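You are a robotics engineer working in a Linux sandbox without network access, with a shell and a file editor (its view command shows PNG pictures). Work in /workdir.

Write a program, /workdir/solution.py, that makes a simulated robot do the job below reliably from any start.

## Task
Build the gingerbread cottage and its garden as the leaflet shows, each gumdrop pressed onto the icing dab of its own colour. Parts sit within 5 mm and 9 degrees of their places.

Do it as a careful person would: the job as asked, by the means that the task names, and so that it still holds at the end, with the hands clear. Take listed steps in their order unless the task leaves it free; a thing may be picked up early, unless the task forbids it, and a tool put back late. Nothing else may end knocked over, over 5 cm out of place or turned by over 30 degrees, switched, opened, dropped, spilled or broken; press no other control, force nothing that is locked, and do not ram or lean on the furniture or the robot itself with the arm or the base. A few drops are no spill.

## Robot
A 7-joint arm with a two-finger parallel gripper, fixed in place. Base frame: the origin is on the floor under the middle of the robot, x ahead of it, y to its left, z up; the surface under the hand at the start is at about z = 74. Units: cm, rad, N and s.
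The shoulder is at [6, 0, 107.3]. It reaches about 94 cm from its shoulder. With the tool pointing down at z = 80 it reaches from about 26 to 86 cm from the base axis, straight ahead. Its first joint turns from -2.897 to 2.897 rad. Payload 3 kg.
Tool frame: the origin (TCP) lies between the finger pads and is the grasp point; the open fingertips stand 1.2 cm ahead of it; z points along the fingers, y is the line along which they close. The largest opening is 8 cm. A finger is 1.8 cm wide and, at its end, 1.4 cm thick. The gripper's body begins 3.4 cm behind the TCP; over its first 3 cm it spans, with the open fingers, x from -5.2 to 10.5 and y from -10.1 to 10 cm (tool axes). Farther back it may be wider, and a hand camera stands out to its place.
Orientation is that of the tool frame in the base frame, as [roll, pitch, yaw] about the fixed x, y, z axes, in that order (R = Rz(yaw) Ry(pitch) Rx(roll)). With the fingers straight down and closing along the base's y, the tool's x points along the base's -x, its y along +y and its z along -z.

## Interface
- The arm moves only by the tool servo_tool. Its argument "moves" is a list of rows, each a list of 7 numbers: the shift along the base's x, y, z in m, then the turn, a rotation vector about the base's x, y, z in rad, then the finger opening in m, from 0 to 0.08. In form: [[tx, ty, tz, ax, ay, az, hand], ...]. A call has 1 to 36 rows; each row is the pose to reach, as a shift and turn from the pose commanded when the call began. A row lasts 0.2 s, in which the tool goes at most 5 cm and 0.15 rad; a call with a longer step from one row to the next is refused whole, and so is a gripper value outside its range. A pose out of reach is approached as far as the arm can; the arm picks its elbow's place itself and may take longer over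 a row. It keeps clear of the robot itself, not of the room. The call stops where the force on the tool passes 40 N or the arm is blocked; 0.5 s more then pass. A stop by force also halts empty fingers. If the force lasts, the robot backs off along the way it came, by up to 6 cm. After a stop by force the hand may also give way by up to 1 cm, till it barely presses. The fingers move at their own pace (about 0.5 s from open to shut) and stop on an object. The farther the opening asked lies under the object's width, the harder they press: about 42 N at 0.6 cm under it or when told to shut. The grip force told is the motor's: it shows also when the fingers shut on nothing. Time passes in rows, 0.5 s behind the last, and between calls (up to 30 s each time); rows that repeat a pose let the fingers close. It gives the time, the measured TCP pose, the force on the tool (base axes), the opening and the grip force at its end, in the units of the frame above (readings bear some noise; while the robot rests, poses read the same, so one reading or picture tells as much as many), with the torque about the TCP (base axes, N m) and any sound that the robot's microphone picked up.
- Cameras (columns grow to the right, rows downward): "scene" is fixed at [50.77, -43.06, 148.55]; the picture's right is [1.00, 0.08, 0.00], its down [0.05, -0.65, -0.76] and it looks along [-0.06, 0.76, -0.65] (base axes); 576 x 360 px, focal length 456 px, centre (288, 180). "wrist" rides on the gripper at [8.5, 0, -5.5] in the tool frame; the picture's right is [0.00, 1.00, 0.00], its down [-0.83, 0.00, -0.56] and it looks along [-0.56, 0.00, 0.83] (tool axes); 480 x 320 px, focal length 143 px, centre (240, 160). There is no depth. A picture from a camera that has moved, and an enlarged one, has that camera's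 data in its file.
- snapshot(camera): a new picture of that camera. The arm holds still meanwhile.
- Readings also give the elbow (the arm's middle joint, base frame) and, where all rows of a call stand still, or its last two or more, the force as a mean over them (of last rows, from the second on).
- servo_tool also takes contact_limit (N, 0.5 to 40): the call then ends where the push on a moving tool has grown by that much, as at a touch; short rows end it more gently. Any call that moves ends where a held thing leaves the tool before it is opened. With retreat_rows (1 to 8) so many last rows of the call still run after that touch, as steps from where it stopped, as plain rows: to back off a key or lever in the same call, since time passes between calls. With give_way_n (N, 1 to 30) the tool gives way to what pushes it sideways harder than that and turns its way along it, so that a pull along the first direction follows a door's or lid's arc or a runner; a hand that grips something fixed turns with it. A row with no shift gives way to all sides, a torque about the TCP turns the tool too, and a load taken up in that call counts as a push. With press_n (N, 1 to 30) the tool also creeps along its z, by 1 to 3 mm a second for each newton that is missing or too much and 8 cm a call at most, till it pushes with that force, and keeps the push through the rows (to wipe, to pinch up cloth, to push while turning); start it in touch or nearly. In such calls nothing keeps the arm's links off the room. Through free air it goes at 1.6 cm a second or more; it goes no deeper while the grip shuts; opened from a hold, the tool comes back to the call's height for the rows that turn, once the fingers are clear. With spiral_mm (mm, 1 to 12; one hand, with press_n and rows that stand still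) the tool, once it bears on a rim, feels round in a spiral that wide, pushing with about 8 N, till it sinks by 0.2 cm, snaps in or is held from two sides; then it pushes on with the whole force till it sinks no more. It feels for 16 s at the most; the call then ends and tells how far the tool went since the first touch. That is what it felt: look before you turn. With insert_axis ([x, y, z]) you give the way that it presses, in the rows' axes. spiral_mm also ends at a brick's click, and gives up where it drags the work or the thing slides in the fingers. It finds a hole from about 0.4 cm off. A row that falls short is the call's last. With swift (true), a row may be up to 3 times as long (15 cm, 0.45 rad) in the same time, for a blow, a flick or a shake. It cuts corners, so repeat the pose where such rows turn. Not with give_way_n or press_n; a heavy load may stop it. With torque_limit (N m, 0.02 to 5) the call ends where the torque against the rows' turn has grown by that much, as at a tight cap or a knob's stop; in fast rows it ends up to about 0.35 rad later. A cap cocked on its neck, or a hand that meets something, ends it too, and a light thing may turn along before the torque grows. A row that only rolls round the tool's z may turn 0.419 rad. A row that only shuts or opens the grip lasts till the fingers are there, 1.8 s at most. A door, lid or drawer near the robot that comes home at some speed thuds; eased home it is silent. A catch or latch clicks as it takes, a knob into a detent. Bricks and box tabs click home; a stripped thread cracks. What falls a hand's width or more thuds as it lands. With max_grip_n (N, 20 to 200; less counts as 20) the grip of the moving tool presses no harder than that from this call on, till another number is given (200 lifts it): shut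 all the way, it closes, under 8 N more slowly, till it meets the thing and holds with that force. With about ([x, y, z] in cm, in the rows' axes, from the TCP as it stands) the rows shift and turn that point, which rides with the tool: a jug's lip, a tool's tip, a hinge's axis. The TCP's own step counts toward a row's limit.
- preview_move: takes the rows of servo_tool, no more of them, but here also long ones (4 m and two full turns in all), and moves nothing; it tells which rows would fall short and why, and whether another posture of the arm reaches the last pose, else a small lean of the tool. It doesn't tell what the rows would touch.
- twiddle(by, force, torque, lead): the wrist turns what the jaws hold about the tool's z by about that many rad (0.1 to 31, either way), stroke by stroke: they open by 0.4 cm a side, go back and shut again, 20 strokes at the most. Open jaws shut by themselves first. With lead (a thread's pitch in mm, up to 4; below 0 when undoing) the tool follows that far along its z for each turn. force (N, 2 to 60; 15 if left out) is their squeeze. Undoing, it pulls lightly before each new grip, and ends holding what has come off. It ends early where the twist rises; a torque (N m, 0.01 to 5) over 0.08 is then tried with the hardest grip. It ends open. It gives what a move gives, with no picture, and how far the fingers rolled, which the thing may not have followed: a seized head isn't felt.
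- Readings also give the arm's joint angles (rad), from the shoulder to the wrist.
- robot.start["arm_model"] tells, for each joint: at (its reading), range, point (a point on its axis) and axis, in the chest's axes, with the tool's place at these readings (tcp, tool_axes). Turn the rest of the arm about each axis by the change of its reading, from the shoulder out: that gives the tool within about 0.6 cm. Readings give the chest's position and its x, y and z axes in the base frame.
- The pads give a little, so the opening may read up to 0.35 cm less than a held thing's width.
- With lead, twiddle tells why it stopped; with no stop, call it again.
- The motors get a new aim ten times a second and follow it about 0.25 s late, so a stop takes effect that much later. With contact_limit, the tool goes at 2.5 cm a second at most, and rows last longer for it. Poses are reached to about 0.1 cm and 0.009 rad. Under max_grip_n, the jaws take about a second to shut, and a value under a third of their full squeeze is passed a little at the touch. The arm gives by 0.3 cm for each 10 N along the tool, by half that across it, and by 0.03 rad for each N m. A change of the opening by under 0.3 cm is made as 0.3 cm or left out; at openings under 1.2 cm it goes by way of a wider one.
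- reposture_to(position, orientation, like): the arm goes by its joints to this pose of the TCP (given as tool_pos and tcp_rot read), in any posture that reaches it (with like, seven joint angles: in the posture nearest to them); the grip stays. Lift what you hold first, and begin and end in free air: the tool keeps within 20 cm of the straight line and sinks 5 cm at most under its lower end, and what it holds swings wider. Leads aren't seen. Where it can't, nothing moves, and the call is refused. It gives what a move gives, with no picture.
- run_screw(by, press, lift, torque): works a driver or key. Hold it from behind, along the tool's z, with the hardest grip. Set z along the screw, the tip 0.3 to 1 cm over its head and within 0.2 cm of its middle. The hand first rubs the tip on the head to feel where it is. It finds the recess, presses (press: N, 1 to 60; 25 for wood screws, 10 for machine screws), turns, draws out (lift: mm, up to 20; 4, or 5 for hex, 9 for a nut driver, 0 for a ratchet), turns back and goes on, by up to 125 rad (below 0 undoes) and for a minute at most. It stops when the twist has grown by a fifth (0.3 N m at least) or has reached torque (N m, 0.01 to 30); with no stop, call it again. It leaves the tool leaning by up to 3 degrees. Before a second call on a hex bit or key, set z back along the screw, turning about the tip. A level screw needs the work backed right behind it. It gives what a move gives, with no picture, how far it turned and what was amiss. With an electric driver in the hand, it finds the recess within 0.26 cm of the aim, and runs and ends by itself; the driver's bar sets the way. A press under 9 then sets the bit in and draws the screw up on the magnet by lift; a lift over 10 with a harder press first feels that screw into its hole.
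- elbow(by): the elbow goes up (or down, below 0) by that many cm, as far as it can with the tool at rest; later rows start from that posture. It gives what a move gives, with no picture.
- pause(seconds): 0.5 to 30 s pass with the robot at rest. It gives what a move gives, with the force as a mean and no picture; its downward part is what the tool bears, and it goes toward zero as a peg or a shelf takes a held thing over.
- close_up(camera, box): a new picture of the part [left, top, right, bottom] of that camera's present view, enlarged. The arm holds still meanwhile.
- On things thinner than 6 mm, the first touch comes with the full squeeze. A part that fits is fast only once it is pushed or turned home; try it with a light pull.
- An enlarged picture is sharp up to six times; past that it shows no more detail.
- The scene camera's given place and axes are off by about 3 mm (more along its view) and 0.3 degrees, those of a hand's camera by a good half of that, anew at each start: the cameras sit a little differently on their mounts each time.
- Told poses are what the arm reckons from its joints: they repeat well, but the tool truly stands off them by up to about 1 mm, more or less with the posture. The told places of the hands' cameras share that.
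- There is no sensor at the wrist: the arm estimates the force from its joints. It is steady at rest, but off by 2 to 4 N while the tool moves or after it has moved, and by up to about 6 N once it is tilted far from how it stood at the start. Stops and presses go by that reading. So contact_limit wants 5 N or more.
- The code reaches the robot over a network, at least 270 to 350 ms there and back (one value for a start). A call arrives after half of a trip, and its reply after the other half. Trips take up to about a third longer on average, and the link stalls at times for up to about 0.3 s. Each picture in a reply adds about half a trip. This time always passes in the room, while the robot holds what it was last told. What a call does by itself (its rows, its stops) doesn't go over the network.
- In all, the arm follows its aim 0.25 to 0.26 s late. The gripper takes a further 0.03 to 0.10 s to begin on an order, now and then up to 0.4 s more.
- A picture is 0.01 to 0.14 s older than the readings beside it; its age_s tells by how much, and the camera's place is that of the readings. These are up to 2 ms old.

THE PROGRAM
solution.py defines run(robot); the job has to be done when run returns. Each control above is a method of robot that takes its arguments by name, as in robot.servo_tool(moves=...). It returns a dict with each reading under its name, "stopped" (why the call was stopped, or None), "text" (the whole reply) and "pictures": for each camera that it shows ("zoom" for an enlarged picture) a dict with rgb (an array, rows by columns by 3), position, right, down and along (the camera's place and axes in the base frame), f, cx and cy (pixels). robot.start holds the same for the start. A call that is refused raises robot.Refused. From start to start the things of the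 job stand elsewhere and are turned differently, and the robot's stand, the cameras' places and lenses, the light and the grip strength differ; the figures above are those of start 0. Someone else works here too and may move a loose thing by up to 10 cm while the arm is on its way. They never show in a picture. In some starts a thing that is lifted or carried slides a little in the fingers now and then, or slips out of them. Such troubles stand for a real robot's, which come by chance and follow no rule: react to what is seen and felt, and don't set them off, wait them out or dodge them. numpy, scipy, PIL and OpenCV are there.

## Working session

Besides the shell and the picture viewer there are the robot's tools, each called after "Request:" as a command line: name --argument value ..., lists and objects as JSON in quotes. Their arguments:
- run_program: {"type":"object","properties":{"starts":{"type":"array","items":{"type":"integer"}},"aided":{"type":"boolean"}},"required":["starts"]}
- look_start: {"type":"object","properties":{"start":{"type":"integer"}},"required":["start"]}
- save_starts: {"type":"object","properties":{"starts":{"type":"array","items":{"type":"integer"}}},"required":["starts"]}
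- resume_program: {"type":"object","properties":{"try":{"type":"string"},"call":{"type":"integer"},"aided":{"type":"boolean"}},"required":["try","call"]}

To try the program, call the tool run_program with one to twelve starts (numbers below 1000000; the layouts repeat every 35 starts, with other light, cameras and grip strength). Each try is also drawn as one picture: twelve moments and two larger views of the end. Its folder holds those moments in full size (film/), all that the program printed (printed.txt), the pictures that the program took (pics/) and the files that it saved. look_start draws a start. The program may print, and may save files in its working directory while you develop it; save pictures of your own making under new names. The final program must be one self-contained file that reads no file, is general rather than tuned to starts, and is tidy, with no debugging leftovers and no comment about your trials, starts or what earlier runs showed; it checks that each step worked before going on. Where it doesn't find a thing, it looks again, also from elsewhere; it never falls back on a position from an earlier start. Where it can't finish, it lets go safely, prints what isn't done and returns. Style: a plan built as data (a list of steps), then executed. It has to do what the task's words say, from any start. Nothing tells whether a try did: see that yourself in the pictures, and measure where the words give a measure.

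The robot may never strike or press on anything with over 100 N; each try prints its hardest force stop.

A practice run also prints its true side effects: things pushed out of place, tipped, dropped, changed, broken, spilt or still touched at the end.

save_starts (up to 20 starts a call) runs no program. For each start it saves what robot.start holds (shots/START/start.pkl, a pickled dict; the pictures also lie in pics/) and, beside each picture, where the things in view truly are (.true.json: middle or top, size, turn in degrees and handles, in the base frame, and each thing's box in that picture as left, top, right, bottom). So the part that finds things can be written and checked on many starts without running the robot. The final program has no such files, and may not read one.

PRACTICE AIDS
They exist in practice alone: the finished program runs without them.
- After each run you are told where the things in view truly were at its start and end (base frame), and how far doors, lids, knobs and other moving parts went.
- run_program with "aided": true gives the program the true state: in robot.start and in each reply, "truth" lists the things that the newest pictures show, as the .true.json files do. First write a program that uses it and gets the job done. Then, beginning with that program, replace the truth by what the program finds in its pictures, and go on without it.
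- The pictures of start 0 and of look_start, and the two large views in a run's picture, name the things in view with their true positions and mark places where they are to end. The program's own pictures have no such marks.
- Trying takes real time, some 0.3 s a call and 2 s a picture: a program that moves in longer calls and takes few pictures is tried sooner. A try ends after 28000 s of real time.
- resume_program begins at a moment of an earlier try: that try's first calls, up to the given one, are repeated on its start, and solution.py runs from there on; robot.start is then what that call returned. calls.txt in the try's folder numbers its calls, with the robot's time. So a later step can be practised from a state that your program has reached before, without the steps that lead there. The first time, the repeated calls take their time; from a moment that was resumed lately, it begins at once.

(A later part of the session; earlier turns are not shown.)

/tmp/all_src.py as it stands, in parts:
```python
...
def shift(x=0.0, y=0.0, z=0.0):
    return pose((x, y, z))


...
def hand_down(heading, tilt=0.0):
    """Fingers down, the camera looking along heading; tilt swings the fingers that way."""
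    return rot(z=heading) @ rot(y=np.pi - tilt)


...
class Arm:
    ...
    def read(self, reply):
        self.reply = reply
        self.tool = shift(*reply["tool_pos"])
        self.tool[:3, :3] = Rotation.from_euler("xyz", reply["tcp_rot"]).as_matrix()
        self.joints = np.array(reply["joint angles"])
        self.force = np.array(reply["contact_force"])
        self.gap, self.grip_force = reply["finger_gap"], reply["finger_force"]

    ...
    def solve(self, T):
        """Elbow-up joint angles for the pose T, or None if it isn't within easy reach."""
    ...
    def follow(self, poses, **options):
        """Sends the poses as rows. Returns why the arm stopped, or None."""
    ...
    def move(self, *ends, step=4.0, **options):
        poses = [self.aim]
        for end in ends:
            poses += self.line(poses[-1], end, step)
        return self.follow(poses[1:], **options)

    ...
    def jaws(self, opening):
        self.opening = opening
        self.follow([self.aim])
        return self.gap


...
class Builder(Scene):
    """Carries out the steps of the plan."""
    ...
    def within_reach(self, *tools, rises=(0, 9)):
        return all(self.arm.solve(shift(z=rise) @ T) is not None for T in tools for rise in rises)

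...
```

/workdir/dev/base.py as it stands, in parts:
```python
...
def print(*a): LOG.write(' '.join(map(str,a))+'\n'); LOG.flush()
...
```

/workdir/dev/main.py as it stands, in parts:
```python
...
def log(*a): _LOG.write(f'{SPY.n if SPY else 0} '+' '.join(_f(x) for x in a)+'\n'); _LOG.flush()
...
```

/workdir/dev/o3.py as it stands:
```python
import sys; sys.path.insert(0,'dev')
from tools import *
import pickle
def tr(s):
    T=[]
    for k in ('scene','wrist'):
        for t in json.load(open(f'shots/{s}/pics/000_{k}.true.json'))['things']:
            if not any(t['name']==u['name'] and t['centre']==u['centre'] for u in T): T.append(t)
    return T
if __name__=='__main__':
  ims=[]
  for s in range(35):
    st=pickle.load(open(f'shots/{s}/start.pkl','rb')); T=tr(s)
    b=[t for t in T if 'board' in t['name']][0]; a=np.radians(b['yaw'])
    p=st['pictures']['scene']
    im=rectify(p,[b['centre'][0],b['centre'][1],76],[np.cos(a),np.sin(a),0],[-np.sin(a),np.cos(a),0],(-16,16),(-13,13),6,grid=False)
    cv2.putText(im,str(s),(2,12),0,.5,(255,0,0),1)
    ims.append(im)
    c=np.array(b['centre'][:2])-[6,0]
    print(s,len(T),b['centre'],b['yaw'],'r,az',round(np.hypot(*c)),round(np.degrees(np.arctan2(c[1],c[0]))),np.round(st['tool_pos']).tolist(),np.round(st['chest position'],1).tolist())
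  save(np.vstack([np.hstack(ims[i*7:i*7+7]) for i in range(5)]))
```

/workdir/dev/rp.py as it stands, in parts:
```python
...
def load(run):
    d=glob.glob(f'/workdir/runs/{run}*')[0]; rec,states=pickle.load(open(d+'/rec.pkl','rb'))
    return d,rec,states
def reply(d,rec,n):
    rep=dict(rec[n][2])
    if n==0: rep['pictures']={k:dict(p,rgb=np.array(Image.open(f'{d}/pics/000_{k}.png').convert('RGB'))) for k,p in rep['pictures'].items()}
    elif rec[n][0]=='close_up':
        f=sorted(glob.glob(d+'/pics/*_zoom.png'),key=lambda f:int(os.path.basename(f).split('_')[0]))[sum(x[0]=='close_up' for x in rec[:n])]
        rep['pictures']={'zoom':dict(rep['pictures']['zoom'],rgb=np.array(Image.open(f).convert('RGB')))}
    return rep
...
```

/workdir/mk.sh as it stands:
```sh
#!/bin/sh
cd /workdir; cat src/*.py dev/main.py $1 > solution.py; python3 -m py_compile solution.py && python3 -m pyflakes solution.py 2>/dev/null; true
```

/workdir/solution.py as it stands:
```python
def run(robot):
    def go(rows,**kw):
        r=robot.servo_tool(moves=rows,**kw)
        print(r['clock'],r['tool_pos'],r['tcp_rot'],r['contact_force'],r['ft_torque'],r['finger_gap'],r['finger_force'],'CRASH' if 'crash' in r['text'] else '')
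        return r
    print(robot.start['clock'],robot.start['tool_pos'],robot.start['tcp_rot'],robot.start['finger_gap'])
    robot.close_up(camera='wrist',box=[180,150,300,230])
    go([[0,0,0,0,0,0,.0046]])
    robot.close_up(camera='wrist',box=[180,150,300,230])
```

```bash
cd /workdir && cat > dev/x_grip.py <<'E'

VARS=[(1.5,.46),(1.4,.46),(1.6,.46),(1.3,.46),(1.8,.46),(1.5,.5),(1.45,.46),(1.55,.46),(2.2,.46)]
ROUNDS=5
PARTS=(('doorway gable',8.7),('window gable',8.7))
def _run(robot):
    b=Builder(robot); arm=b.arm; tr=robot.start['truth']
    for name,z in PARTS:
        t=[t for t in tr if name in t['name']][0]
        T=shift(*t['centre'][:2],74.8)@rot(z=np.radians(t['yaw']))
        opts=[T@shift(0,0,z)@hand_down(h,tl)@shift(z=-.3) for tl in (0.15,-.15,.3,-.3) for h in (0,np.pi)]
        opts=[o for o in opts if b.within_reach(o)]
        if not opts: continue
        tool=opts[0]
        arm.move(shift(z=max(0,100-arm.aim[2,3]))@arm.aim); up=shift(z=100-tool[2,3])@tool
        arm.follow(arm.arc(arm.aim,up,arm.solve(up),0)); arm.move(shift(z=3)@tool); arm.heard=''
        out={v:[] for v in VARS}; broke=None
        for n in range(ROUNDS*len(VARS)):
            v=VARS[n%len(VARS)]
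            arm.jaws(0.); arm.jaws(v[0]); arm.move(shift(z=1)@tool,tool,tool,step=1.)
            arm.jaws(v[1]); out[v].append(arm.grip_force); log('grip',name,v,arm.gap,arm.grip_force)
            if 'crash' in arm.heard: broke=(n,v,arm.gap,arm.grip_force)
            arm.jaws(1.5); arm.move(shift(z=3)@tool,step=1.5)
            if broke: break
        print(name,'BROKE' if broke else 'ok',broke,' '.join(f'{np.mean(f):.1f}' for f in out.values() if f))
E
./mk.sh dev/x_grip.py
```

```text
(no output)
```

Request:
run_program --starts '[119,123,127,115]' --aided true

```text
start 119: the program ran to its end; ended at 60 s after 42 calls; force stops 0; side effects: gb gable0 broken; gb gable1 broken; picture: runs/047_start119/film.png
truly, at the start (base frame, cm): iced cake board middle [48.6, 56.1, 75.1], turned -44.0 degrees; gingerbread side wall middle [27.0, 74.1, 78.2], turned 43.0 degrees; doorway gable middle [21.9, 79.6, 79.7], turned 43.0 degrees; gingerbread roof panel middle [18.0, 60.6, 75.0], turned 55.0 degrees; gingerbread fence middle [64.7, 45.5, 76.9], turned 48.0 degrees; gingerbread side wall middle [29.6, 71.3, 78.2], turned 43.0 degrees; window gable middle [24.5, 76.9, 79.7], turned 43.0 degrees; gingerbread roof panel middle [3.1, 83.0, 75.0], turned -175.0 degrees; gingerbread fence middle [67.4, 43.1, 76.9], turned 48.0 degrees; forked tree half middle [75.4, 35.8, 78.8], turned 48.0 degrees; pointed tree half middle [72.7, 38.2, 79.1], turned 48.0 degrees; red gingerbread door middle [70.1, 40.7, 77.3], turned 48.0 degrees; wafer roll middle [52.3, 25.6, 74.7], turned -132.0 degrees; red gumdrop middle [26.7, 45.8, 75.0], turned 164.0 degrees; yellow gumdrop middle [59.2, 29.3, 75.5], turned -166.0 degrees; green gumdrop middle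 [61.3, 37.4, 75.5], turned -114.0 degrees
truly, at the end (base frame, cm): iced cake board middle [48.6, 56.1, 75.1], turned -44.0 degrees; gingerbread side wall middle [27.1, 74.0, 78.2], turned 43.0 degrees; doorway gable middle [290.0, -1725.4, -5995.1], turned 43.0 degrees; gingerbread roof panel middle [18.0, 60.6, 75.0], turned 55.0 degrees; gingerbread fence middle [64.7, 45.5, 76.9], turned 48.0 degrees; gingerbread side wall middle [29.7, 71.3, 78.2], turned 43.0 degrees; window gable middle [7.1, -2008.2, -5995.1], turned 43.0 degrees; gingerbread roof panel middle [3.1, 83.0, 75.0], turned -175.0 degrees; gingerbread fence middle [67.4, 43.1, 76.9], turned 48.0 degrees; forked tree half middle [75.4, 35.8, 78.8], turned 48.0 degrees; pointed tree half middle [72.7, 38.2, 79.1], turned 48.0 degrees; red gingerbread door middle [70.1, 40.7, 77.3], turned 48.0 degrees; wafer roll middle [52.3, 25.6, 74.7], turned -132.0 degrees; yellow gumdrop middle [59.2, 29.3, 75.5], turned -166.0 degrees; green gumdrop middle [61.3, 37.4, 75.5], turned -114.0 degrees; purple gumdrop middle [43.1, 31.4, 75.0], turned 164.0 degrees
doorway gable BROKE (0, (1.5, 0.46), 0.61, 37.8) 37.8
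window gable BROKE (4, (1.8, 0.46), 0.4, 0.0) 7.8 7.3 8.0 8.5 0.0

start 123: the program ran to its end; ended at 720 s after 546 calls; force stops 0; side effects: none; picture: runs/047_start123/film.png
truly, at the start (base frame, cm): iced cake board middle [51.9, 50.2, 75.1], turned -44.0 degrees; gingerbread side wall middle [32.8, 71.2, 78.2], turned 33.0 degrees; doorway gable middle [28.6, 77.6, 79.7], turned 33.0 degrees; gingerbread roof panel middle [17.2, 63.6, 75.0], turned -42.0 degrees; gingerbread fence middle [70.6, 37.9, 76.9], turned 49.0 degrees; gingerbread side wall middle [34.9, 68.0, 78.2], turned 33.0 degrees; window gable middle [30.7, 74.4, 79.7], turned 33.0 degrees; gingerbread roof panel middle [10.6, 77.3, 75.0], turned -4.0 degrees; gingerbread fence middle [73.3, 35.5, 76.9], turned 49.0 degrees; forked tree half middle [81.5, 28.4, 78.8], turned 49.0 degrees; pointed tree half middle [78.7, 30.8, 79.1], turned 49.0 degrees; red gingerbread door middle [76.0, 33.1, 77.3], turned 49.0 degrees; wafer roll middle [78.1, 12.8, 74.7], turned 151.0 degrees; red gumdrop middle [42.8, 35.6, 75.0], turned 127.0 degrees; yellow gumdrop middle [59.5, 18.9, 75.0], turned -75.0 degrees; green gumdrop middle [63.1, 14.6, 75.0], turned 62.0 degrees
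truly, at the end (base frame, cm): iced cake board middle [51.9, 50.2, 75.1], turned -44.0 degrees; gingerbread side wall middle [32.8, 71.3, 78.2], turned 33.0 degrees; doorway gable middle [28.6, 77.6, 79.7], turned 33.0 degrees; gingerbread roof panel middle [17.2, 63.6, 75.0], turned -42.0 degrees; gingerbread fence middle [70.6, 37.9, 76.9], turned 49.0 degrees; gingerbread side wall middle [34.9, 68.1, 78.2], turned 33.0 degrees; window gable middle [30.7, 74.4, 79.7], turned 33.0 degrees; gingerbread roof panel middle [10.6, 77.3, 75.0], turned -4.0 degrees; gingerbread fence middle [73.3, 35.5, 76.9], turned 49.0 degrees; forked tree half middle [81.5, 28.4, 78.8], turned 49.0 degrees; pointed tree half middle [78.7, 30.8, 79.1], turned 49.0 degrees; red gingerbread door middle [76.0, 33.1, 77.3], turned 49.0 degrees; wafer roll middle [78.1, 12.8, 74.7], turned 151.0 degrees; red gumdrop middle [42.8, 35.6, 75.0], turned 127.0 degrees; yellow gumdrop middle [59.5, 18.9, 75.0], turned -75.0 degrees; green gumdrop middle [63.1, 14.6, 75.0], turned 62.0 degrees
doorway gable ok None 5.1 5.4 5.3 5.2 5.2 5.1 5.0 5.3 5.3
window gable ok None 5.3 5.3 5.3 5.4 5.3 5.2 5.4 5.1 5.2

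start 127: the program ran to its end; ended at 744 s after 546 calls; force stops 0; side effects: none; picture: runs/047_start127/film.png
truly, at the start (base frame, cm): iced cake board middle [48.2, 36.4, 75.1], turned 54.0 degrees; gingerbread side wall middle [35.0, 61.7, 78.2], turned 41.0 degrees; doorway gable middle [30.0, 67.4, 79.7], turned 41.0 degrees; gingerbread roof panel middle [23.7, 44.9, 75.0], turned -71.0 degrees; gingerbread fence middle [68.4, 28.3, 76.9], turned 38.0 degrees; gingerbread side wall middle [37.5, 58.8, 78.2], turned 41.0 degrees; window gable middle [32.5, 64.5, 79.7], turned 41.0 degrees; gingerbread roof panel middle [13.8, 70.3, 75.0], turned -114.0 degrees; gingerbread fence middle [70.6, 25.5, 76.9], turned 38.0 degrees; forked tree half middle [77.3, 17.0, 78.8], turned 38.0 degrees; pointed tree half middle [75.1, 19.8, 79.1], turned 38.0 degrees; red gingerbread door middle [72.8, 22.6, 77.3], turned 38.0 degrees; wafer roll middle [62.8, 1.0, 74.7], turned 66.0 degrees; red gumdrop middle [79.3, 8.1, 75.0], turned 76.0 degrees; yellow gumdrop middle [64.1, 13.4, 75.5], turned 104.0 degrees; green gumdrop middle [58.2, 12.1, 75.2], turned -70.0 degrees
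truly, at the end (base frame, cm): iced cake board middle [48.2, 36.4, 75.1], turned 54.0 degrees; gingerbread side wall middle [35.1, 61.6, 78.2], turned 41.0 degrees; doorway gable middle [30.0, 67.3, 79.7], turned 41.0 degrees; gingerbread roof panel middle [23.7, 44.9, 75.0], turned -71.0 degrees; gingerbread fence middle [68.4, 28.3, 76.9], turned 38.0 degrees; gingerbread side wall middle [37.5, 58.7, 78.2], turned 41.0 degrees; window gable middle [32.6, 64.5, 79.7], turned 41.0 degrees; gingerbread roof panel middle [13.8, 70.3, 75.0], turned -114.0 degrees; gingerbread fence middle [70.6, 25.5, 76.9], turned 38.0 degrees; forked tree half middle [77.3, 17.0, 78.8], turned 38.0 degrees; pointed tree half middle [75.1, 19.8, 79.1], turned 38.0 degrees; red gingerbread door middle [72.8, 22.6, 77.3], turned 38.0 degrees; wafer roll middle [62.8, 1.0, 74.7], turned 66.0 degrees; red gumdrop middle [79.3, 8.1, 75.0], turned 76.0 degrees; yellow gumdrop middle [64.1, 13.4, 75.5], turned 104.0 degrees; green gumdrop middle [58.2, 12.1, 75.2], turned -70.0 degrees
doorway gable ok None 9.2 8.7 9.0 8.9 8.9 8.9 9.3 8.9 9.1
window gable ok None 8.8 9.0 9.2 9.0 9.2 9.0 8.8 8.9 9.2

start 115: the program ran to its end; ended at 60 s after 42 calls; force stops 0; side effects: gb gable0 broken; gb gable1 broken; picture: runs/047_start115/film.png
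truly, at the start (base frame, cm): iced cake board middle [52.9, -3.9, 75.1], turned 15.0 degrees; gingerbread side wall middle [65.4, 21.4, 78.2], turned 11.0 degrees; doorway gable middle [63.9, 28.8, 79.7], turned 11.0 degrees; gingerbread roof panel middle [47.5, 44.9, 75.0], turned 154.0 degrees; gingerbread fence middle [62.9, -31.6, 76.9], turned 5.0 degrees; gingerbread side wall middle [66.1, 17.6, 78.2], turned 11.0 degrees; window gable middle [64.6, 25.1, 79.7], turned 11.0 degrees; gingerbread roof panel middle [44.7, 24.3, 75.0], turned -116.0 degrees; gingerbread fence middle [63.2, -35.2, 76.9], turned 5.0 degrees; forked tree half middle [64.0, -46.0, 78.8], turned 5.0 degrees; pointed tree half middle [63.7, -42.4, 79.1], turned 5.0 degrees; red gingerbread door middle [63.4, -38.8, 77.3], turned 5.0 degrees; wafer roll middle [39.2, -29.3, 74.7], turned -167.0 degrees; red gumdrop middle [51.2, -26.9, 75.5], turned -154.0 degrees; yellow gumdrop middle [77.1, -31.2, 75.0], turned -33.0 degrees; green gumdrop middle [72.3, -24.5, 75.0], turned 178.0 degrees
truly, at the end (base frame, cm): iced cake board middle [52.9, -3.9, 75.1], turned 15.0 degrees; gingerbread side wall middle [65.4, 21.4, 78.2], turned 11.0 degrees; doorway gable middle [-1030.6, -1434.6, -5995.1], turned 11.0 degrees; gingerbread roof panel middle [47.5, 44.9, 75.0], turned 154.0 degrees; gingerbread fence middle [62.9, -31.6, 76.9], turned 5.0 degrees; gingerbread side wall middle [66.1, 17.7, 78.2], turned 11.0 degrees; window gable middle [-1430.5, -1435.0, -5995.1], turned 11.0 degrees; gingerbread roof panel middle [44.7, 24.3, 75.0], turned -116.0 degrees; gingerbread fence middle [63.2, -35.2, 76.9], turned 5.0 degrees; forked tree half middle [64.0, -46.0, 78.8], turned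 5.0 degrees; pointed tree half middle [63.7, -42.4, 79.1], turned 5.0 degrees; red gingerbread door middle [63.4, -38.8, 77.3], turned 5.0 degrees; wafer roll middle [39.2, -29.3, 74.7], turned -167.0 degrees; red gumdrop middle [51.2, -26.9, 75.5], turned -154.0 degrees; yellow gumdrop middle [77.1, -31.2, 75.0], turned -33.0 degrees; green gumdrop middle [72.3, -24.5, 75.0], turned 178.0 degrees
doorway gable BROKE (4, (1.8, 0.46), 0.62, 23.2) 8.3 9.5 8.7 9.0 23.2
window gable BROKE (0, (1.5, 0.46), 0.39, 0.0) 0.0
```

```bash
cd /workdir && cat > dev/x_air.py <<'E'

def _run(robot):
    b=Builder(robot); arm=b.arm
    def J(g):
        t=arm.reply['clock']; arm.jaws(g); return f"{arm.gap:.2f}"[1 if arm.gap<1 else 0:]+('*' if arm.reply['clock']-t>1.42 else '')
    arm.jaws(0.)
    for seq in [(1.5,m,.46) for m in (.76,.8,.84,.88,.92,1.0)]+[(m,.46) for m in (.8,.85,.9,1.0,1.1,1.2,1.3,1.5)]:
        o=[]
        for k in range(3):
            arm.jaws(0.); o.append('>'.join(J(g) for g in seq)[5 if len(seq)==3 else 0:])
        print(seq[:-1],*o,end=' | ')
E
./mk.sh dev/x_air.py
```

```text
(no output)
```

Request:
run_program --starts '[119,123,114]'

```text
start 119: the program ran to its end; ended at 176 s after 145 calls; force stops 0; side effects: none; picture: runs/048_start119/film.png
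truly, at the start (base frame, cm): iced cake board middle [48.6, 56.1, 75.1], turned -44.0 degrees; gingerbread side wall middle [27.0, 74.1, 78.2], turned 43.0 degrees; doorway gable middle [21.9, 79.6, 79.7], turned 43.0 degrees; gingerbread roof panel middle [18.0, 60.6, 75.0], turned 55.0 degrees; gingerbread fence middle [64.7, 45.5, 76.9], turned 48.0 degrees; gingerbread side wall middle [29.6, 71.3, 78.2], turned 43.0 degrees; window gable middle [24.5, 76.9, 79.7], turned 43.0 degrees; gingerbread roof panel middle [3.1, 83.0, 75.0], turned -175.0 degrees; gingerbread fence middle [67.4, 43.1, 76.9], turned 48.0 degrees; forked tree half middle [75.4, 35.8, 78.8], turned 48.0 degrees; pointed tree half middle [72.7, 38.2, 79.1], turned 48.0 degrees; red gingerbread door middle [70.1, 40.7, 77.3], turned 48.0 degrees; wafer roll middle [52.3, 25.6, 74.7], turned -132.0 degrees; red gumdrop middle [26.7, 45.8, 75.0], turned 164.0 degrees; yellow gumdrop middle [59.2, 29.3, 75.5], turned -166.0 degrees; green gumdrop middle [61.3, 37.4, 75.5], turned -114.0 degrees
truly, at the end (base frame, cm): iced cake board middle [48.6, 56.1, 75.1], turned -44.0 degrees; gingerbread side wall middle [27.0, 74.1, 78.2], turned 43.0 degrees; doorway gable middle [21.9, 79.6, 79.7], turned 43.0 degrees; gingerbread roof panel middle [18.0, 60.6, 75.0], turned 55.0 degrees; gingerbread fence middle [64.7, 45.5, 76.9], turned 48.0 degrees; gingerbread side wall middle [29.6, 71.3, 78.2], turned 43.0 degrees; window gable middle [24.5, 76.9, 79.7], turned 43.0 degrees; gingerbread roof panel middle [3.1, 83.0, 75.0], turned -175.0 degrees; gingerbread fence middle [67.4, 43.1, 76.9], turned 48.0 degrees; forked tree half middle [75.4, 35.8, 78.8], turned 48.0 degrees; pointed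 tree half middle [72.7, 38.2, 79.1], turned 48.0 degrees; red gingerbread door middle [70.1, 40.7, 77.3], turned 48.0 degrees; wafer roll middle [52.3, 25.6, 74.7], turned -132.0 degrees; red gumdrop middle [26.7, 45.8, 75.0], turned 164.0 degrees; yellow gumdrop middle [59.2, 29.3, 75.5], turned -166.0 degrees; green gumdrop middle [61.3, 37.4, 75.5], turned -114.0 degrees
(1.5, 0.76) .79>.39* .79>.40* .79>.39 | (1.5, 0.8) .79>.40 .79>.51* .79>.40* | (1.5, 0.84) .79>.40 .79>.40 .79>.51* | (1.5, 0.88) .79>.39 .79>.40* .79>.40* | (1.5, 0.92) 1.00>.40 1.00>.40 1.00>.40 | (1.5, 1.0) >1.00>.40 1.00>.40 1.00>.40 | (0.8,) .79*>.40* .79*>.40 .79>.40* | (0.85,) .79*>.40* .79>.40* .79>.40* | (0.9,) 1.00>.40 1.00>.40 1.00>.40 | (1.0,) 1.00>.40 1.00>.40 1.00>.40 | (1.1,) 1.09>.40 1.09>.40 1.09>.40 | (1.2,) 1.20>.40 1.20>.40 1.20>.40 | (1.3,) 1.30>.40 1.30>.40 1.30>.40 | (1.5,) 1.50>.40 1.50>.40 1.50>.40 |

start 123: the program ran to its end; ended at 182 s after 145 calls; force stops 0; side effects: none; picture: runs/048_start123/film.png
truly, at the start (base frame, cm): iced cake board middle [51.9, 50.2, 75.1], turned -44.0 degrees; gingerbread side wall middle [32.8, 71.2, 78.2], turned 33.0 degrees; doorway gable middle [28.6, 77.6, 79.7], turned 33.0 degrees; gingerbread roof panel middle [17.2, 63.6, 75.0], turned -42.0 degrees; gingerbread fence middle [70.6, 37.9, 76.9], turned 49.0 degrees; gingerbread side wall middle [34.9, 68.0, 78.2], turned 33.0 degrees; window gable middle [30.7, 74.4, 79.7], turned 33.0 degrees; gingerbread roof panel middle [10.6, 77.3, 75.0], turned -4.0 degrees; gingerbread fence middle [73.3, 35.5, 76.9], turned 49.0 degrees; forked tree half middle [81.5, 28.4, 78.8], turned 49.0 degrees; pointed tree half middle [78.7, 30.8, 79.1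], turned 49.0 degrees; red gingerbread door middle [76.0, 33.1, 77.3], turned 49.0 degrees; wafer roll middle [78.1, 12.8, 74.7], turned 151.0 degrees; red gumdrop middle [42.8, 35.6, 75.0], turned 127.0 degrees; yellow gumdrop middle [59.5, 18.9, 75.0], turned -75.0 degrees; green gumdrop middle [63.1, 14.6, 75.0], turned 62.0 degrees
truly, at the end (base frame, cm): iced cake board middle [51.9, 50.2, 75.1], turned -44.0 degrees; gingerbread side wall middle [32.8, 71.2, 78.2], turned 33.0 degrees; doorway gable middle [28.6, 77.6, 79.7], turned 33.0 degrees; gingerbread roof panel middle [17.2, 63.6, 75.0], turned -42.0 degrees; gingerbread fence middle [70.6, 37.9, 76.9], turned 49.0 degrees; gingerbread side wall middle [34.9, 68.0, 78.2], turned 33.0 degrees; window gable middle [30.7, 74.4, 79.7], turned 33.0 degrees; gingerbread roof panel middle [10.6, 77.3, 75.0], turned -4.0 degrees; gingerbread fence middle [73.3, 35.5, 76.9], turned 49.0 degrees; forked tree half middle [81.5, 28.4, 78.8], turned 49.0 degrees; pointed tree half middle [78.7, 30.8, 79.1], turned 49.0 degrees; red gingerbread door middle [76.0, 33.1, 77.3], turned 49.0 degrees; wafer roll middle [78.1, 12.8, 74.7], turned 151.0 degrees; red gumdrop middle [42.8, 35.6, 75.0], turned 127.0 degrees; yellow gumdrop middle [59.5, 18.9, 75.0], turned -75.0 degrees; green gumdrop middle [63.1, 14.6, 75.0], turned 62.0 degrees
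(1.5, 0.76) .79>.40 .79>.40* .79>.40* | (1.5, 0.8) .79>.51* .79>.51* .79>.40 | (1.5, 0.84) .79>.51* .79>.40 .79>.36* | (1.5, 0.88) .79>.51* .79>.40 .79>.40 | (1.5, 0.92) 1.00>.40 >1.00>.40 1.00>.40 | (1.5, 1.0) 1.00>.40 1.00>.40 1.00>.40 | (0.8,) .79>.38 .79*>.40* .79>.40* | (0.85,) .79>.40* .79>.40* .79>.40* | (0.9,) 1.00>.40 1.00>.40 1.00>.40 | (1.0,) 1.00>.40 1.00>.40 1.00>.40 | (1.1,) 1.09>.40 1.09>.40 1.09>.40 | (1.2,) 1.20>.40 1.20>.40 1.20>.40 | (1.3,) 1.30>.40* 1.30>.40 1.30>.40 | (1.5,) 1.50>.40 1.50>.40 1.50>.40 |

start 114: the program ran to its end; ended at 190 s after 145 calls; force stops 0; side effects: none; picture: runs/048_start114/film.png
truly, at the start (base frame, cm): iced cake board middle [49.2, 38.4, 75.1], turned -140.0 degrees; gingerbread side wall middle [36.0, 62.7, 78.2], turned 12.0 degrees; doorway gable middle [34.4, 70.2, 79.7], turned 12.0 degrees; gingerbread roof panel middle [24.6, 45.1, 75.0], turned 49.0 degrees; gingerbread fence middle [71.2, 31.5, 76.9], turned 42.0 degrees; gingerbread side wall middle [36.8, 59.0, 78.2], turned 12.0 degrees; window gable middle [35.2, 66.5, 79.7], turned 12.0 degrees; gingerbread roof panel middle [11.3, 70.8, 75.0], turned 83.0 degrees; gingerbread fence middle [73.6, 28.8, 76.9], turned 42.0 degrees; forked tree half middle [80.8, 20.7, 78.8], turned 42.0 degrees; pointed tree half middle [78.4, 23.4, 79.1], turned 42.0 degrees; red gingerbread door middle [76.0, 26.1, 77.3], turned 42.0 degrees; wafer roll middle [76.1, 5.2, 75.0], turned -175.0 degrees; red gumdrop middle [72.1, 16.8, 75.5], turned 9.0 degrees; yellow gumdrop middle [83.4, 29.6, 75.0], turned 139.0 degrees; green gumdrop middle [86.5, 12.9, 75.0], turned 75.0 degrees
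truly, at the end (base frame, cm): iced cake board middle [49.2, 38.4, 75.1], turned -140.0 degrees; gingerbread side wall middle [36.0, 62.7, 78.2], turned 12.0 degrees; doorway gable middle [34.4, 70.2, 79.7], turned 12.0 degrees; gingerbread roof panel middle [24.6, 45.1, 75.0], turned 49.0 degrees; gingerbread fence middle [71.2, 31.5, 76.9], turned 42.0 degrees; gingerbread side wall middle [36.8, 59.0, 78.2], turned 12.0 degrees; window gable middle [35.2, 66.5, 79.7], turned 12.0 degrees; gingerbread roof panel middle [11.3, 70.8, 75.0], turned 83.0 degrees; gingerbread fence middle [73.6, 28.8, 76.9], turned 42.0 degrees; forked tree half middle [80.8, 20.7, 78.8], turned 42.0 degrees; pointed tree half middle [78.4, 23.4, 79.1], turned 42.0 degrees; red gingerbread door middle [76.0, 26.1, 77.3], turned 42.0 degrees; wafer roll middle [76.1, 5.2, 75.0], turned -175.0 degrees; red gumdrop middle [72.1, 16.8, 75.5], turned 9.0 degrees; yellow gumdrop middle [83.4, 29.6, 75.0], turned 139.0 degrees; green gumdrop middle [86.5, 12.9, 75.0], turned 75.0 degrees
(1.5, 0.76) .80>.40 .80>.40 .80>.38* | (1.5, 0.8) .80>.40* .80>.40* .80*>.40 | (1.5, 0.84) .80*>.40 .80>.40 .80>.40* | (1.5, 0.88) .80>.40* .80>.40* .80>.53* | (1.5, 0.92) 1.01>.40 1.01>.40* 1.01>.40 | (1.5, 1.0) >1.01>.40 1.01>.40 1.01*>.40 | (0.8,) .80>.38* .80>.40* .80>.40 | (0.85,) .80>.40* .80>.40* .80>.38 | (0.9,) 1.01>.40 1.01>.40 1.01>.40 | (1.0,) 1.01>.40 1.01>.40 1.01>.40 | (1.1,) 1.09>.40 1.09>.40 1.09>.40 | (1.2,) 1.20>.40 1.20>.40 1.20>.40 | (1.3,) 1.30>.40 1.30>.40 1.30>.40 | (1.5,) 1.49>.40 1.49>.40 1.49>.40 |
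```

```bash
cd /workdir && python3 - <<'E'
s=open('dev/x_grip.py').read()
s=s.replace(s[s.index('VARS='):s.index('PARTS')],"SEQ=[(1.5,1.0,.46)]*30+[(1.5,1.2,.46)]*8+[(1.5,.46)]*8+[(1.8,.46)]*8\nVARS=sorted(set(SEQ),key=SEQ.index)\n")
s=s.replace("for n in range(ROUNDS*len(VARS)):\n            v=VARS[n%len(VARS)]","for n,v in enumerate(SEQ):\n            tool=opts[0]@shift(y=(0,.12,-.12,.06,-.06)[n%5])")
s=s.replace("arm.jaws(v[1]);","[arm.jaws(g) for g in v[1:]];")
open('dev/x_grip.py','w').write(s)
E
./mk.sh dev/x_grip.py; tail -25 solution.py
```

```text
Camera.shoot=_shoot2

SEQ=[(1.5,1.0,.46)]*30+[(1.5,1.2,.46)]*8+[(1.5,.46)]*8+[(1.8,.46)]*8
VARS=sorted(set(SEQ),key=SEQ.index)
PARTS=(('doorway gable',8.7),('window gable',8.7))
def _run(robot):
    b=Builder(robot); arm=b.arm; tr=robot.start['truth']
    for name,z in PARTS:
        t=[t for t in tr if name in t['name']][0]
        T=shift(*t['centre'][:2],74.8)@rot(z=np.radians(t['yaw']))
        opts=[T@shift(0,0,z)@hand_down(h,tl)@shift(z=-.3) for tl in (0.15,-.15,.3,-.3) for h in (0,np.pi)]
        opts=[o for o in opts if b.within_reach(o)]
        if not opts: continue
        tool=opts[0]
        arm.move(shift(z=max(0,100-arm.aim[2,3]))@arm.aim); up=shift(z=100-tool[2,3])@tool
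        arm.follow(arm.arc(arm.aim,up,arm.solve(up),0)); arm.move(shift(z=3)@tool); arm.heard=''
        out={v:[] for v in VARS}; broke=None
        for n,v in enumerate(SEQ):
            tool=opts[0]@shift(y=(0,.12,-.12,.06,-.06)[n%5])
            arm.jaws(0.); arm.jaws(v[0]); arm.move(shift(z=1)@tool,tool,tool,step=1.)
            [arm.jaws(g) for g in v[1:]]; out[v].append(arm.grip_force); log('grip',name,v,arm.gap,arm.grip_force)
            if 'crash' in arm.heard: broke=(n,v,arm.gap,arm.grip_force)
            arm.jaws(1.5); arm.move(shift(z=3)@tool,step=1.5)
            if broke: break
        print(name,'BROKE' if broke else 'ok',broke,' '.join(f'{np.mean(f):.1f}' for f in out.values() if f))
```

Request:
run_program --starts '[119,115]' --aided true

```text
start 119: the program ran to its end; ended at 430 s after 330 calls; force stops 2, the hardest at 40 N; side effects: gb gable0 broken; gb gable1 broken; picture: runs/049_start119/film.png
truly, at the start (base frame, cm): iced cake board middle [48.6, 56.1, 75.1], turned -44.0 degrees; gingerbread side wall middle [27.0, 74.1, 78.2], turned 43.0 degrees; doorway gable middle [21.9, 79.6, 79.7], turned 43.0 degrees; gingerbread roof panel middle [18.0, 60.6, 75.0], turned 55.0 degrees; gingerbread fence middle [64.7, 45.5, 76.9], turned 48.0 degrees; gingerbread side wall middle [29.6, 71.3, 78.2], turned 43.0 degrees; window gable middle [24.5, 76.9, 79.7], turned 43.0 degrees; gingerbread roof panel middle [3.1, 83.0, 75.0], turned -175.0 degrees; gingerbread fence middle [67.4, 43.1, 76.9], turned 48.0 degrees; forked tree half middle [75.4, 35.8, 78.8], turned 48.0 degrees; pointed tree half middle [72.7, 38.2, 79.1], turned 48.0 degrees; red gingerbread door middle [70.1, 40.7, 77.3], turned 48.0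 degrees; wafer roll middle [52.3, 25.6, 74.7], turned -132.0 degrees; red gumdrop middle [26.7, 45.8, 75.0], turned 164.0 degrees; yellow gumdrop middle [59.2, 29.3, 75.5], turned -166.0 degrees; green gumdrop middle [61.3, 37.4, 75.5], turned -114.0 degrees
truly, at the end (base frame, cm): iced cake board middle [48.6, 56.1, 75.1], turned -44.0 degrees; gingerbread side wall middle [27.5, 74.0, 78.3], turned 43.0 degrees; doorway gable middle [289.9, -1725.4, -5995.1], turned 43.0 degrees; gingerbread roof panel middle [18.0, 60.6, 75.0], turned 55.0 degrees; gingerbread fence middle [64.7, 45.5, 76.9], turned 48.0 degrees; gingerbread side wall middle [29.9, 71.4, 78.2], turned 43.0 degrees; window gable middle [6.7, -2007.8, -5995.1], turned 43.0 degrees; gingerbread roof panel middle [3.1, 83.0, 75.0], turned -175.0 degrees; gingerbread fence middle [67.4, 43.1, 76.9], turned 48.0 degrees; forked tree half middle [75.4, 35.8, 78.8], turned 48.0 degrees; pointed tree half middle [72.7, 38.2, 79.1], turned 48.0 degrees; red gingerbread door middle [70.1, 40.7, 77.3], turned 48.0 degrees; wafer roll middle [52.3, 25.6, 74.7], turned -132.0 degrees; yellow gumdrop middle [59.2, 29.3, 75.5], turned -166.0 degrees; green gumdrop middle [61.3, 37.4, 75.5], turned -114.0 degrees; purple gumdrop middle [43.1, 31.4, 75.0], turned 164.0 degrees
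doorway gable BROKE (42, (1.5, 0.46), 0.61, 38.4) 7.7 7.8 14.0
window gable BROKE (3, (1.5, 1.0, 0.46), 0.45, 0.1) 6.0

start 115: the program ran to its end; ended at 340 s after 258 calls; force stops 0; side effects: gb gable0 broken; gb gable1 broken; picture: runs/049_start115/film.png
truly, at the start (base frame, cm): iced cake board middle [52.9, -3.9, 75.1], turned 15.0 degrees; gingerbread side wall middle [65.4, 21.4, 78.2], turned 11.0 degrees; doorway gable middle [63.9, 28.8, 79.7], turned 11.0 degrees; gingerbread roof panel middle [47.5, 44.9, 75.0], turned 154.0 degrees; gingerbread fence middle [62.9, -31.6, 76.9], turned 5.0 degrees; gingerbread side wall middle [66.1, 17.6, 78.2], turned 11.0 degrees; window gable middle [64.6, 25.1, 79.7], turned 11.0 degrees; gingerbread roof panel middle [44.7, 24.3, 75.0], turned -116.0 degrees; gingerbread fence middle [63.2, -35.2, 76.9], turned 5.0 degrees; forked tree half middle [64.0, -46.0, 78.8], turned 5.0 degrees; pointed tree half middle [63.7, -42.4, 79.1], turned 5.0 degrees; red gingerbread door middle [63.4, -38.8, 77.3], turned 5.0 degrees; wafer roll middle [39.2, -29.3, 74.7], turned -167.0 degrees; red gumdrop middle [51.2, -26.9, 75.5], turned -154.0 degrees; yellow gumdrop middle [77.1, -31.2, 75.0], turned -33.0 degrees; green gumdrop middle [72.3, -24.5, 75.0], turned 178.0 degrees
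truly, at the end (base frame, cm): iced cake board middle [52.9, -3.9, 75.1], turned 15.0 degrees; gingerbread side wall middle [65.4, 21.4, 78.2], turned 11.0 degrees; doorway gable middle [-1030.6, -1434.7, -5995.1], turned 11.0 degrees; gingerbread roof panel middle [47.5, 44.9, 75.0], turned 154.0 degrees; gingerbread fence middle [62.9, -31.6, 76.9], turned 5.0 degrees; gingerbread side wall middle [66.1, 17.7, 78.2], turned 11.0 degrees; window gable middle [-1430.5, -1434.8, -5995.1], turned 11.0 degrees; gingerbread roof panel middle [44.7, 24.3, 75.0], turned -116.0 degrees; gingerbread fence middle [63.2, -35.2, 76.9], turned 5.0 degrees; forked tree half middle [64.0, -46.0, 78.8], turned 5.0 degrees; pointed tree half middle [63.7, -42.4, 79.1], turned 5.0 degrees; red gingerbread door middle [63.4, -38.8, 77.3], turned 5.0 degrees; wafer roll middle [39.2, -29.3, 74.7], turned -167.0 degrees; red gumdrop middle [51.2, -26.9, 75.5], turned -154.0 degrees; yellow gumdrop middle [77.1, -31.2, 75.0], turned -33.0 degrees; green gumdrop middle [72.3, -24.5, 75.0], turned 178.0 degrees
doorway gable BROKE (34, (1.5, 1.2, 0.46), 0.74, 38.1) 8.8 14.6
window gable BROKE (0, (1.5, 1.0, 0.46), 0.39, 0.0) 0.0
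```

```bash
cd /workdir && for r in 049_start119 049_start115; do grep -v "grip doorway" runs/$r/log.txt | cut -c1-150; python3 - <<E
import pickle
rec,_=pickle.load(open('/workdir/runs/$r/rec.pkl','rb'))
for n,(k,kw,r) in list(enumerate(rec))[-14:]: print(n,round(kw['moves'][-1][6]*100,2),len(kw['moves']),r['clock'],r['tool_pos'],r['contact_force'],r['finger_gap'],r['finger_force'],'crash' in r['text'],[(t['centre'],t['tilt']) for t in r.get('truth',[]) if 'window' in t['name']])
E
done
```

```text
78 STOP stopped in row 1: the force on the tool passed its limit at 40 N (the readings are from after the st [-0.7, 0.7, -0.3]
92 STOP stopped in row 1: the force on the tool passed its limit at 40 N (the readings are from after the st [-1.1, -0.2, -0.3]
297 SOUND heard: crash
307 grip window gable (1.5, 1.0, 0.46) 0.6 8.2
314 grip window gable (1.5, 1.0, 0.46) 0.6 7.4
321 grip window gable (1.5, 1.0, 0.46) 0.6 8.3
327 SOUND heard: crash
328 grip window gable (1.5, 1.0, 0.46) 0.45 0.1
330 END clock 429.8
317 0.0 1 413.4 [24.43, 76.87, 86.82] [-1.2, 0.4, -1.1] 0.0 30.5 False [([24.7, 76.8, 79.7], 0)]
318 1.5 1 414.7 [24.43, 76.87, 86.82] [-1.3, 0.4, -1.0] 1.5 0.0 False [([24.7, 76.7, 79.7], 0)]
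319 1.5 5 416.5 [24.55, 76.7, 83.79] [-0.7, 0.1, 1.0] 1.5 0.0 False [([24.7, 76.7, 79.7], 0)]
320 1.0 1 417.5 [24.55, 76.7, 83.8] [-0.7, 0.1, 1.1] 1.0 0.1 False [([24.7, 76.7, 79.7], 0)]
321 0.46 1 418.7 [24.54, 76.7, 83.8] [-0.9, 0.3, 1.1] 0.6 8.3 False [([24.7, 76.7, 79.7], 0)]
322 1.5 1 419.7 [24.55, 76.7, 83.8] [-0.7, 0.1, 1.1] 1.5 0.0 False [([24.6, 76.9, 79.7], 3)]
323 1.5 2 420.9 [24.54, 76.7, 86.86] [-0.7, -0.4, -1.0] 1.5 0.0 False [([24.4, 77.1, 79.7], 7)]
324 0.0 1 422.1 [24.55, 76.7, 86.84] [-0.7, -0.5, -0.8] 0.0 30.2 False [([24.4, 77.1, 79.7], 7)]
325 1.5 1 423.4 [24.55, 76.7, 86.85] [-0.7, -0.5, -0.8] 1.5 0.0 False [([24.4, 77.1, 79.7], 7)]
326 1.5 5 425.2 [24.53, 77.05, 85.93] [-2.4, -10.9, 30.0] 1.43 0.1 False [([24.4, 77.3, 79.7], 7)]
327 1.0 1 426.2 [24.46, 76.84, 83.84] [-0.4, 0.2, 0.5] 1.02 0.0 True [([6.7, -2007.8, -5995.1], 6)]
328 0.46 1 427.4 [24.46, 76.84, 83.85] [-0.3, 0.5, 1.1] 0.45 0.1 False [([6.7, -2007.8, -5995.1], 6)]
329 1.5 1 428.6 [24.46, 76.84, 83.85] [-0.3, 0.4, 1.1] 1.54 0.1 False [([6.7, -2007.8, -5995.1], 6)]
330 1.5 2 429.8 [24.41, 76.86, 86.84] [-0.7, -0.5, -1.8] 1.54 0.0 False [([6.7, -2007.8, -5995.1], 6)]
246 SOUND heard: crash
254 SOUND heard: crash
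256 grip window gable (1.5, 1.0, 0.46) 0.39 0.0
258 END clock 339.4
245 1.2 1 322.1 [63.92, 28.72, 83.83] [-0.7, 1.4, -0.8] 1.2 0.1 False [([64.7, 25.1, 79.7], 0)]
246 0.46 1 323.3 [63.92, 28.72, 83.81] [-1.0, 1.1, -1.2] 0.74 38.1 True [([64.8, 24.8, 79.7], 4)]
247 1.5 1 324.6 [63.92, 28.72, 83.81] [-1.0, 1.1, -1.3] 1.54 0.1 False [([64.8, 24.8, 79.7], 4)]
248 1.5 2 325.9 [63.9, 28.78, 86.8] [-0.4, 1.0, -1.2] 1.54 0.0 False [([64.8, 24.8, 79.7], 4)]
249 1.5 4 327.5 [63.85, 28.76, 99.97] [-1.6, 1.7, -0.8] 1.54 0.0 False [([64.8, 24.8, 79.7], 4)]
250 1.5 3 328.9 [64.64, 25.1, 99.99] [-1.2, 1.4, -0.8] 1.54 0.1 False [([64.8, 24.8, 79.7], 4)]
251 1.5 4 330.5 [64.6, 25.07, 86.77] [-0.4, 1.2, -1.5] 1.54 0.1 False [([64.8, 24.8, 79.7], 4)]
252 0.0 1 331.8 [64.57, 25.09, 86.76] [-1.1, 1.4, -1.9] 0.0 31.2 False [([64.8, 24.8, 79.7], 4)]
253 1.5 1 333.1 [64.57, 25.09, 86.76] [-1.1, 1.3, -1.9] 1.5 0.1 False [([64.8, 24.8, 79.7], 4)]
254 1.5 4 334.7 [64.67, 25.07, 83.83] [-0.9, 1.6, 0.2] 1.5 0.1 True [([-1430.5, -1434.8, -5995.1], 4)]
255 1.0 1 335.7 [64.65, 25.08, 83.73] [-1.1, 2.0, -1.1] 0.99 0.1 False [([-1430.5, -1434.8, -5995.1], 4)]
256 0.46 1 336.9 [64.64, 25.08, 83.73] [-1.1, 1.9, -1.1] 0.39 0.0 False [([-1430.5, -1434.8, -5995.1], 4)]
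257 1.5 1 338.1 [64.65, 25.08, 83.73] [-1.2, 1.9, -1.0] 1.5 0.1 False [([-1430.5, -1434.8, -5995.1], 4)]
258 1.5 2 339.4 [64.6, 25.13, 86.77] [-0.4, 2.4, -0.4] 1.5 0.0 False [([-1430.5, -1434.8, -5995.1], 4)]
```

```bash
cd /workdir/dev && cat p1.py p4.py; cat ds.py | head -30; ls ../shots | tr '\n' ' '; python3 - <<'E'
import pickle
d=pickle.load(open('/workdir/shots/20/start.pkl','rb')); print(d['arm_model'])
E
```

```text
from lib import *
import time, json
os=__import__('os'); os.chdir('/workdir')
from o3 import tr
class R0: pass
def scene(s):
    r=R0(); r.start=pickle.load(open(f'/workdir/shots/{s}/start.pkl','rb')); b=Builder(r); T=tr(s)
    b.board.T=tpose([t for t in T if 'board' in t['name']][0])
    for rack in [t for t in b.things if t.kind=='rack']:
        names=[n for n,y in RACKS[rack.name]]; L=[t for t in T if nm(t) in names]
        c=np.mean([t['centre'] for t in L],0); F=shift(c[0],c[1],74)@rot(z=np.radians(L[0]['yaw']))
        k=[t for t in L if nm(t) in('doorway gable','forked tree')][0]; y=dict(RACKS[rack.name])[nm(k)]
        if apply(inv(F),k['centre'])[1]*y<0: F=F@rot(z=np.pi)
        rack.T=F
    used=[]
    for th in b.things:
        if th.kind in('roof','wafer','gumdrop'):
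            L=[t for t in T if nm(t)==th.name and t not in used]
            if L: th.T=tpose(L[0]); used.append(L[0])
            else: th.T=shift(*b.arm.polar(b.arm.azimuth(b.board.T[:3,3])-.8,60,74))
    az=b.arm.azimuth(b.board.T[:3,3]); u=np.array([np.cos(az),np.sin(az),0]); far=(b.board.cloud@u).max()
    p=b.board.T[:3,3]+u*(far-b.board.T[:3,3]@u+3); b.leaflet.T=shift(p[0],p[1],74)@rot(z=az-np.pi/2)
    v=View(r.start['pictures']['scene'],np.array([200,200,195.]),np.eye(4),8); v.hand=[]
    icing=apply(b.board.T, np.mgrid[-13:13.1, -10:10.1, 0:1].reshape(3, -1).T); w=np.array([200,200,195.])*np.median(v.sample(v.project(icing)[None])[0],0)
    v=View(r.start['pictures']['scene'],w,np.eye(4),8); v.hand=[]
    foot = Prism("paper", rectangle(-21, 21, 0, 4), -0.3, 0, b.leaflet.shape.prisms[0].frame)
    sc,F=search(v,[foot],b.arm.polar(az,b.arm.radius(b.board.T[:3,3])+24,74),12,az-np.pi/2+np.arange(-5,6)*.14,1.5)
    F,q=fit([v],b.leaflet.shape,F,[2,2,.05,.003,.003,.1],2); b.lq=q
    if q>.5: b.leaflet.T=F
    return b
if __name__=='__main__':
  for s in map(int,sys.argv[1:]):
    b=scene(s); o=f'{s}({b.lq:.1f}):'
    for step in PLAN:
        th=next(t for t in b.things if t.name==step.part and t.carrier is not b.board); t0=time.time()
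        try: G,turn,goal=b.choose(th,step,[])
        except Trouble as e: o+=f' {e} r={b.arm.radius(th.T[:3,3]):.0f} rel={np.degrees(wrap(yaw_of(th.T)-b.arm.azimuth(th.T[:3,3]))):.0f}'; th.carrier,th.local,th.placed=b.board,step.goal,True; continue
        way=step.way(th.shape,goal); bx=hand_boxes(GRIPS[th.name].opening); cl=b.obstacles(th)
        c1=clearance(th.T@turn@G,bx,cl); c2=np.min([clearance(b.board.T@P@G,bx,cl) for P in (way.entry,goal)],0)
        tl=np.arccos(-G[2,2]*.99999)*np.sign(G[2,0])
        if (th.name=="fence" or min(c1[8:].min(),c2[8:].min())<.6 or min(c1[:8].min(),c2[:8].min())<0): o+=f' {th.name[:5]}[{tl:.2f}{"" if G[0,0]>0 else "far"} {c1[:8].min():.1f}/{c1[8:].min():.1f} {c2[:8].min():.1f}/{c2[8:].min():.1f}'+(f' x{G[0,3]:.1f}' if th.name in('fence','door') else '')+(f' t{time.time()-t0:.0f}' if time.time()-t0>8 else '')+']'
        th.carrier,th.local,th.placed=b.board,goal,True
    print(o,flush=True)
from p1 import *
s=int(sys.argv[1]); b=scene(s)
for step in PLAN[:10]:
    th=next(t for t in b.things if t.name==step.part and t.carrier is not b.board); th.carrier,th.local,th.placed=b.board,step.goal,True
print(b.arm.limits.T)
for th in [t for t in b.things if t.name=='fence']:
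  for step in PLAN[10:12]:
    bx=hand_boxes(1.5); cl=b.obstacles(th); rows=[]
    for c,G in GRIPS['fence'].holds:
        for t1 in ways_round(th):
            c1=min(clearance(shift(z=z)@th.T@t1@G,bx,cl)[8:].min() for z in (0,3))
            if c1<-.5: continue
            for t2 in ways_round(th):
                goal=b.board.T@step.goal@t2; way=step.way(th.shape,goal); tools=[P@G for P in (way.entry,*way.descent)]
                c2=min(clearance(T,bx,cl)[8:].min() for T in tools)
                if c2>-.5: rows.append((min(c1,c2,1)-.02*c,c1,c2,G,th.T@t1@G,tools))
    rows.sort(key=lambda r:-r[0]); k=0; print('fence',th.local[1,3],'to',step.goal[0,3]); miss=[0,0]
    for _,c1,c2,G,T1,tools in rows:
        r1=b.within_reach(T1); r2=r1 and b.within_reach(tools[0],tools[-1]); miss[0]+=not r1; miss[1]+=r1 and not r2
        if r1 and r2:
            print(f'  {c1:.2f} {c2:.2f}',apply(G,[0,0,.3]),f'tilt {G[2,0]:.2f} {G[0,0]:.0f} skipped',miss); k+=1
            if k==2: break
    if len(sys.argv)<3: break
import pickle,glob,numpy as np,cv2
from PIL import Image
def data(s,run='023'): return pickle.load(open(f'/workdir/runs/{run}_start{s}/data.pkl','rb'))
def sheet(ims,cols,tags=None,scale=1,name='m'):
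    ims=[cv2.resize(i,None,fx=scale,fy=scale,interpolation=cv2.INTER_AREA if scale<1 else cv2.INTER_CUBIC) for i in ims]
    h=max(i.shape[0] for i in ims); w=max(i.shape[1] for i in ims)
    W=np.zeros((h*((len(ims)+cols-1)//cols),w*cols,3),np.uint8)
    for k,i in enumerate(ims):
        if i.ndim==2: i=np.dstack([i]*3)
        i=i.copy()
        if tags: cv2.putText(i,str(tags[k]),(3,12),0,.45,(0,255,255),1)
        W[k//cols*h:k//cols*h+i.shape[0],k%cols*w:k%cols*w+i.shape[1]]=i
    Image.fromarray(W).save(f'/workdir/pics/{name}.png')
0 1 10 11 12 13 14 15 16 17 18 19 2 20 21 22 23 24 25 26 27 28 29 3 30 31 32 33 34 4 5 6 7 8 9 {'at': [0.63338, -0.31224, 0.03211, 2.45655, 0.01309, 0.99658, 0.65712], 'range': [[-2.86234, 2.86234], [-1.72788, 1.72788], [-2.86234, 2.86234], [0.10472, 3.03687], [-2.86234, 2.86234], [-0.57596, 3.12414], [-3.64774, 2.07694]], 'point': [[6.0, 0.0, 0.0], [6.0, 0.0, 0.0], [-1.83, -5.75, 30.07], [4.34, -0.89, 32.61], [33.36, 21.64, 18.7], [33.36, 21.64, 18.7], [40.32, 27.02, 8.0]], 'axis': [[0.0, 0.0, 1.0], [-0.5918, 0.8061, 0.0], [-0.2476, -0.1818, 0.9516], [-0.6161, 0.7876, -0.0098], [0.6648, 0.5133, -0.5427], [-0.6105, 0.792, 0.0012], [-0.0003, 0.0013, -1.0]], 'slides': [False, False, False, False, False, False, False], 'tcp': [40.32, 27.03, -2.0], 'tool_axes': [[-1.0, 0.0003, 0.0003], [0.0003, 1.0, 0.0013], [-0.0003, 0.0013, -1.0]]}
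```

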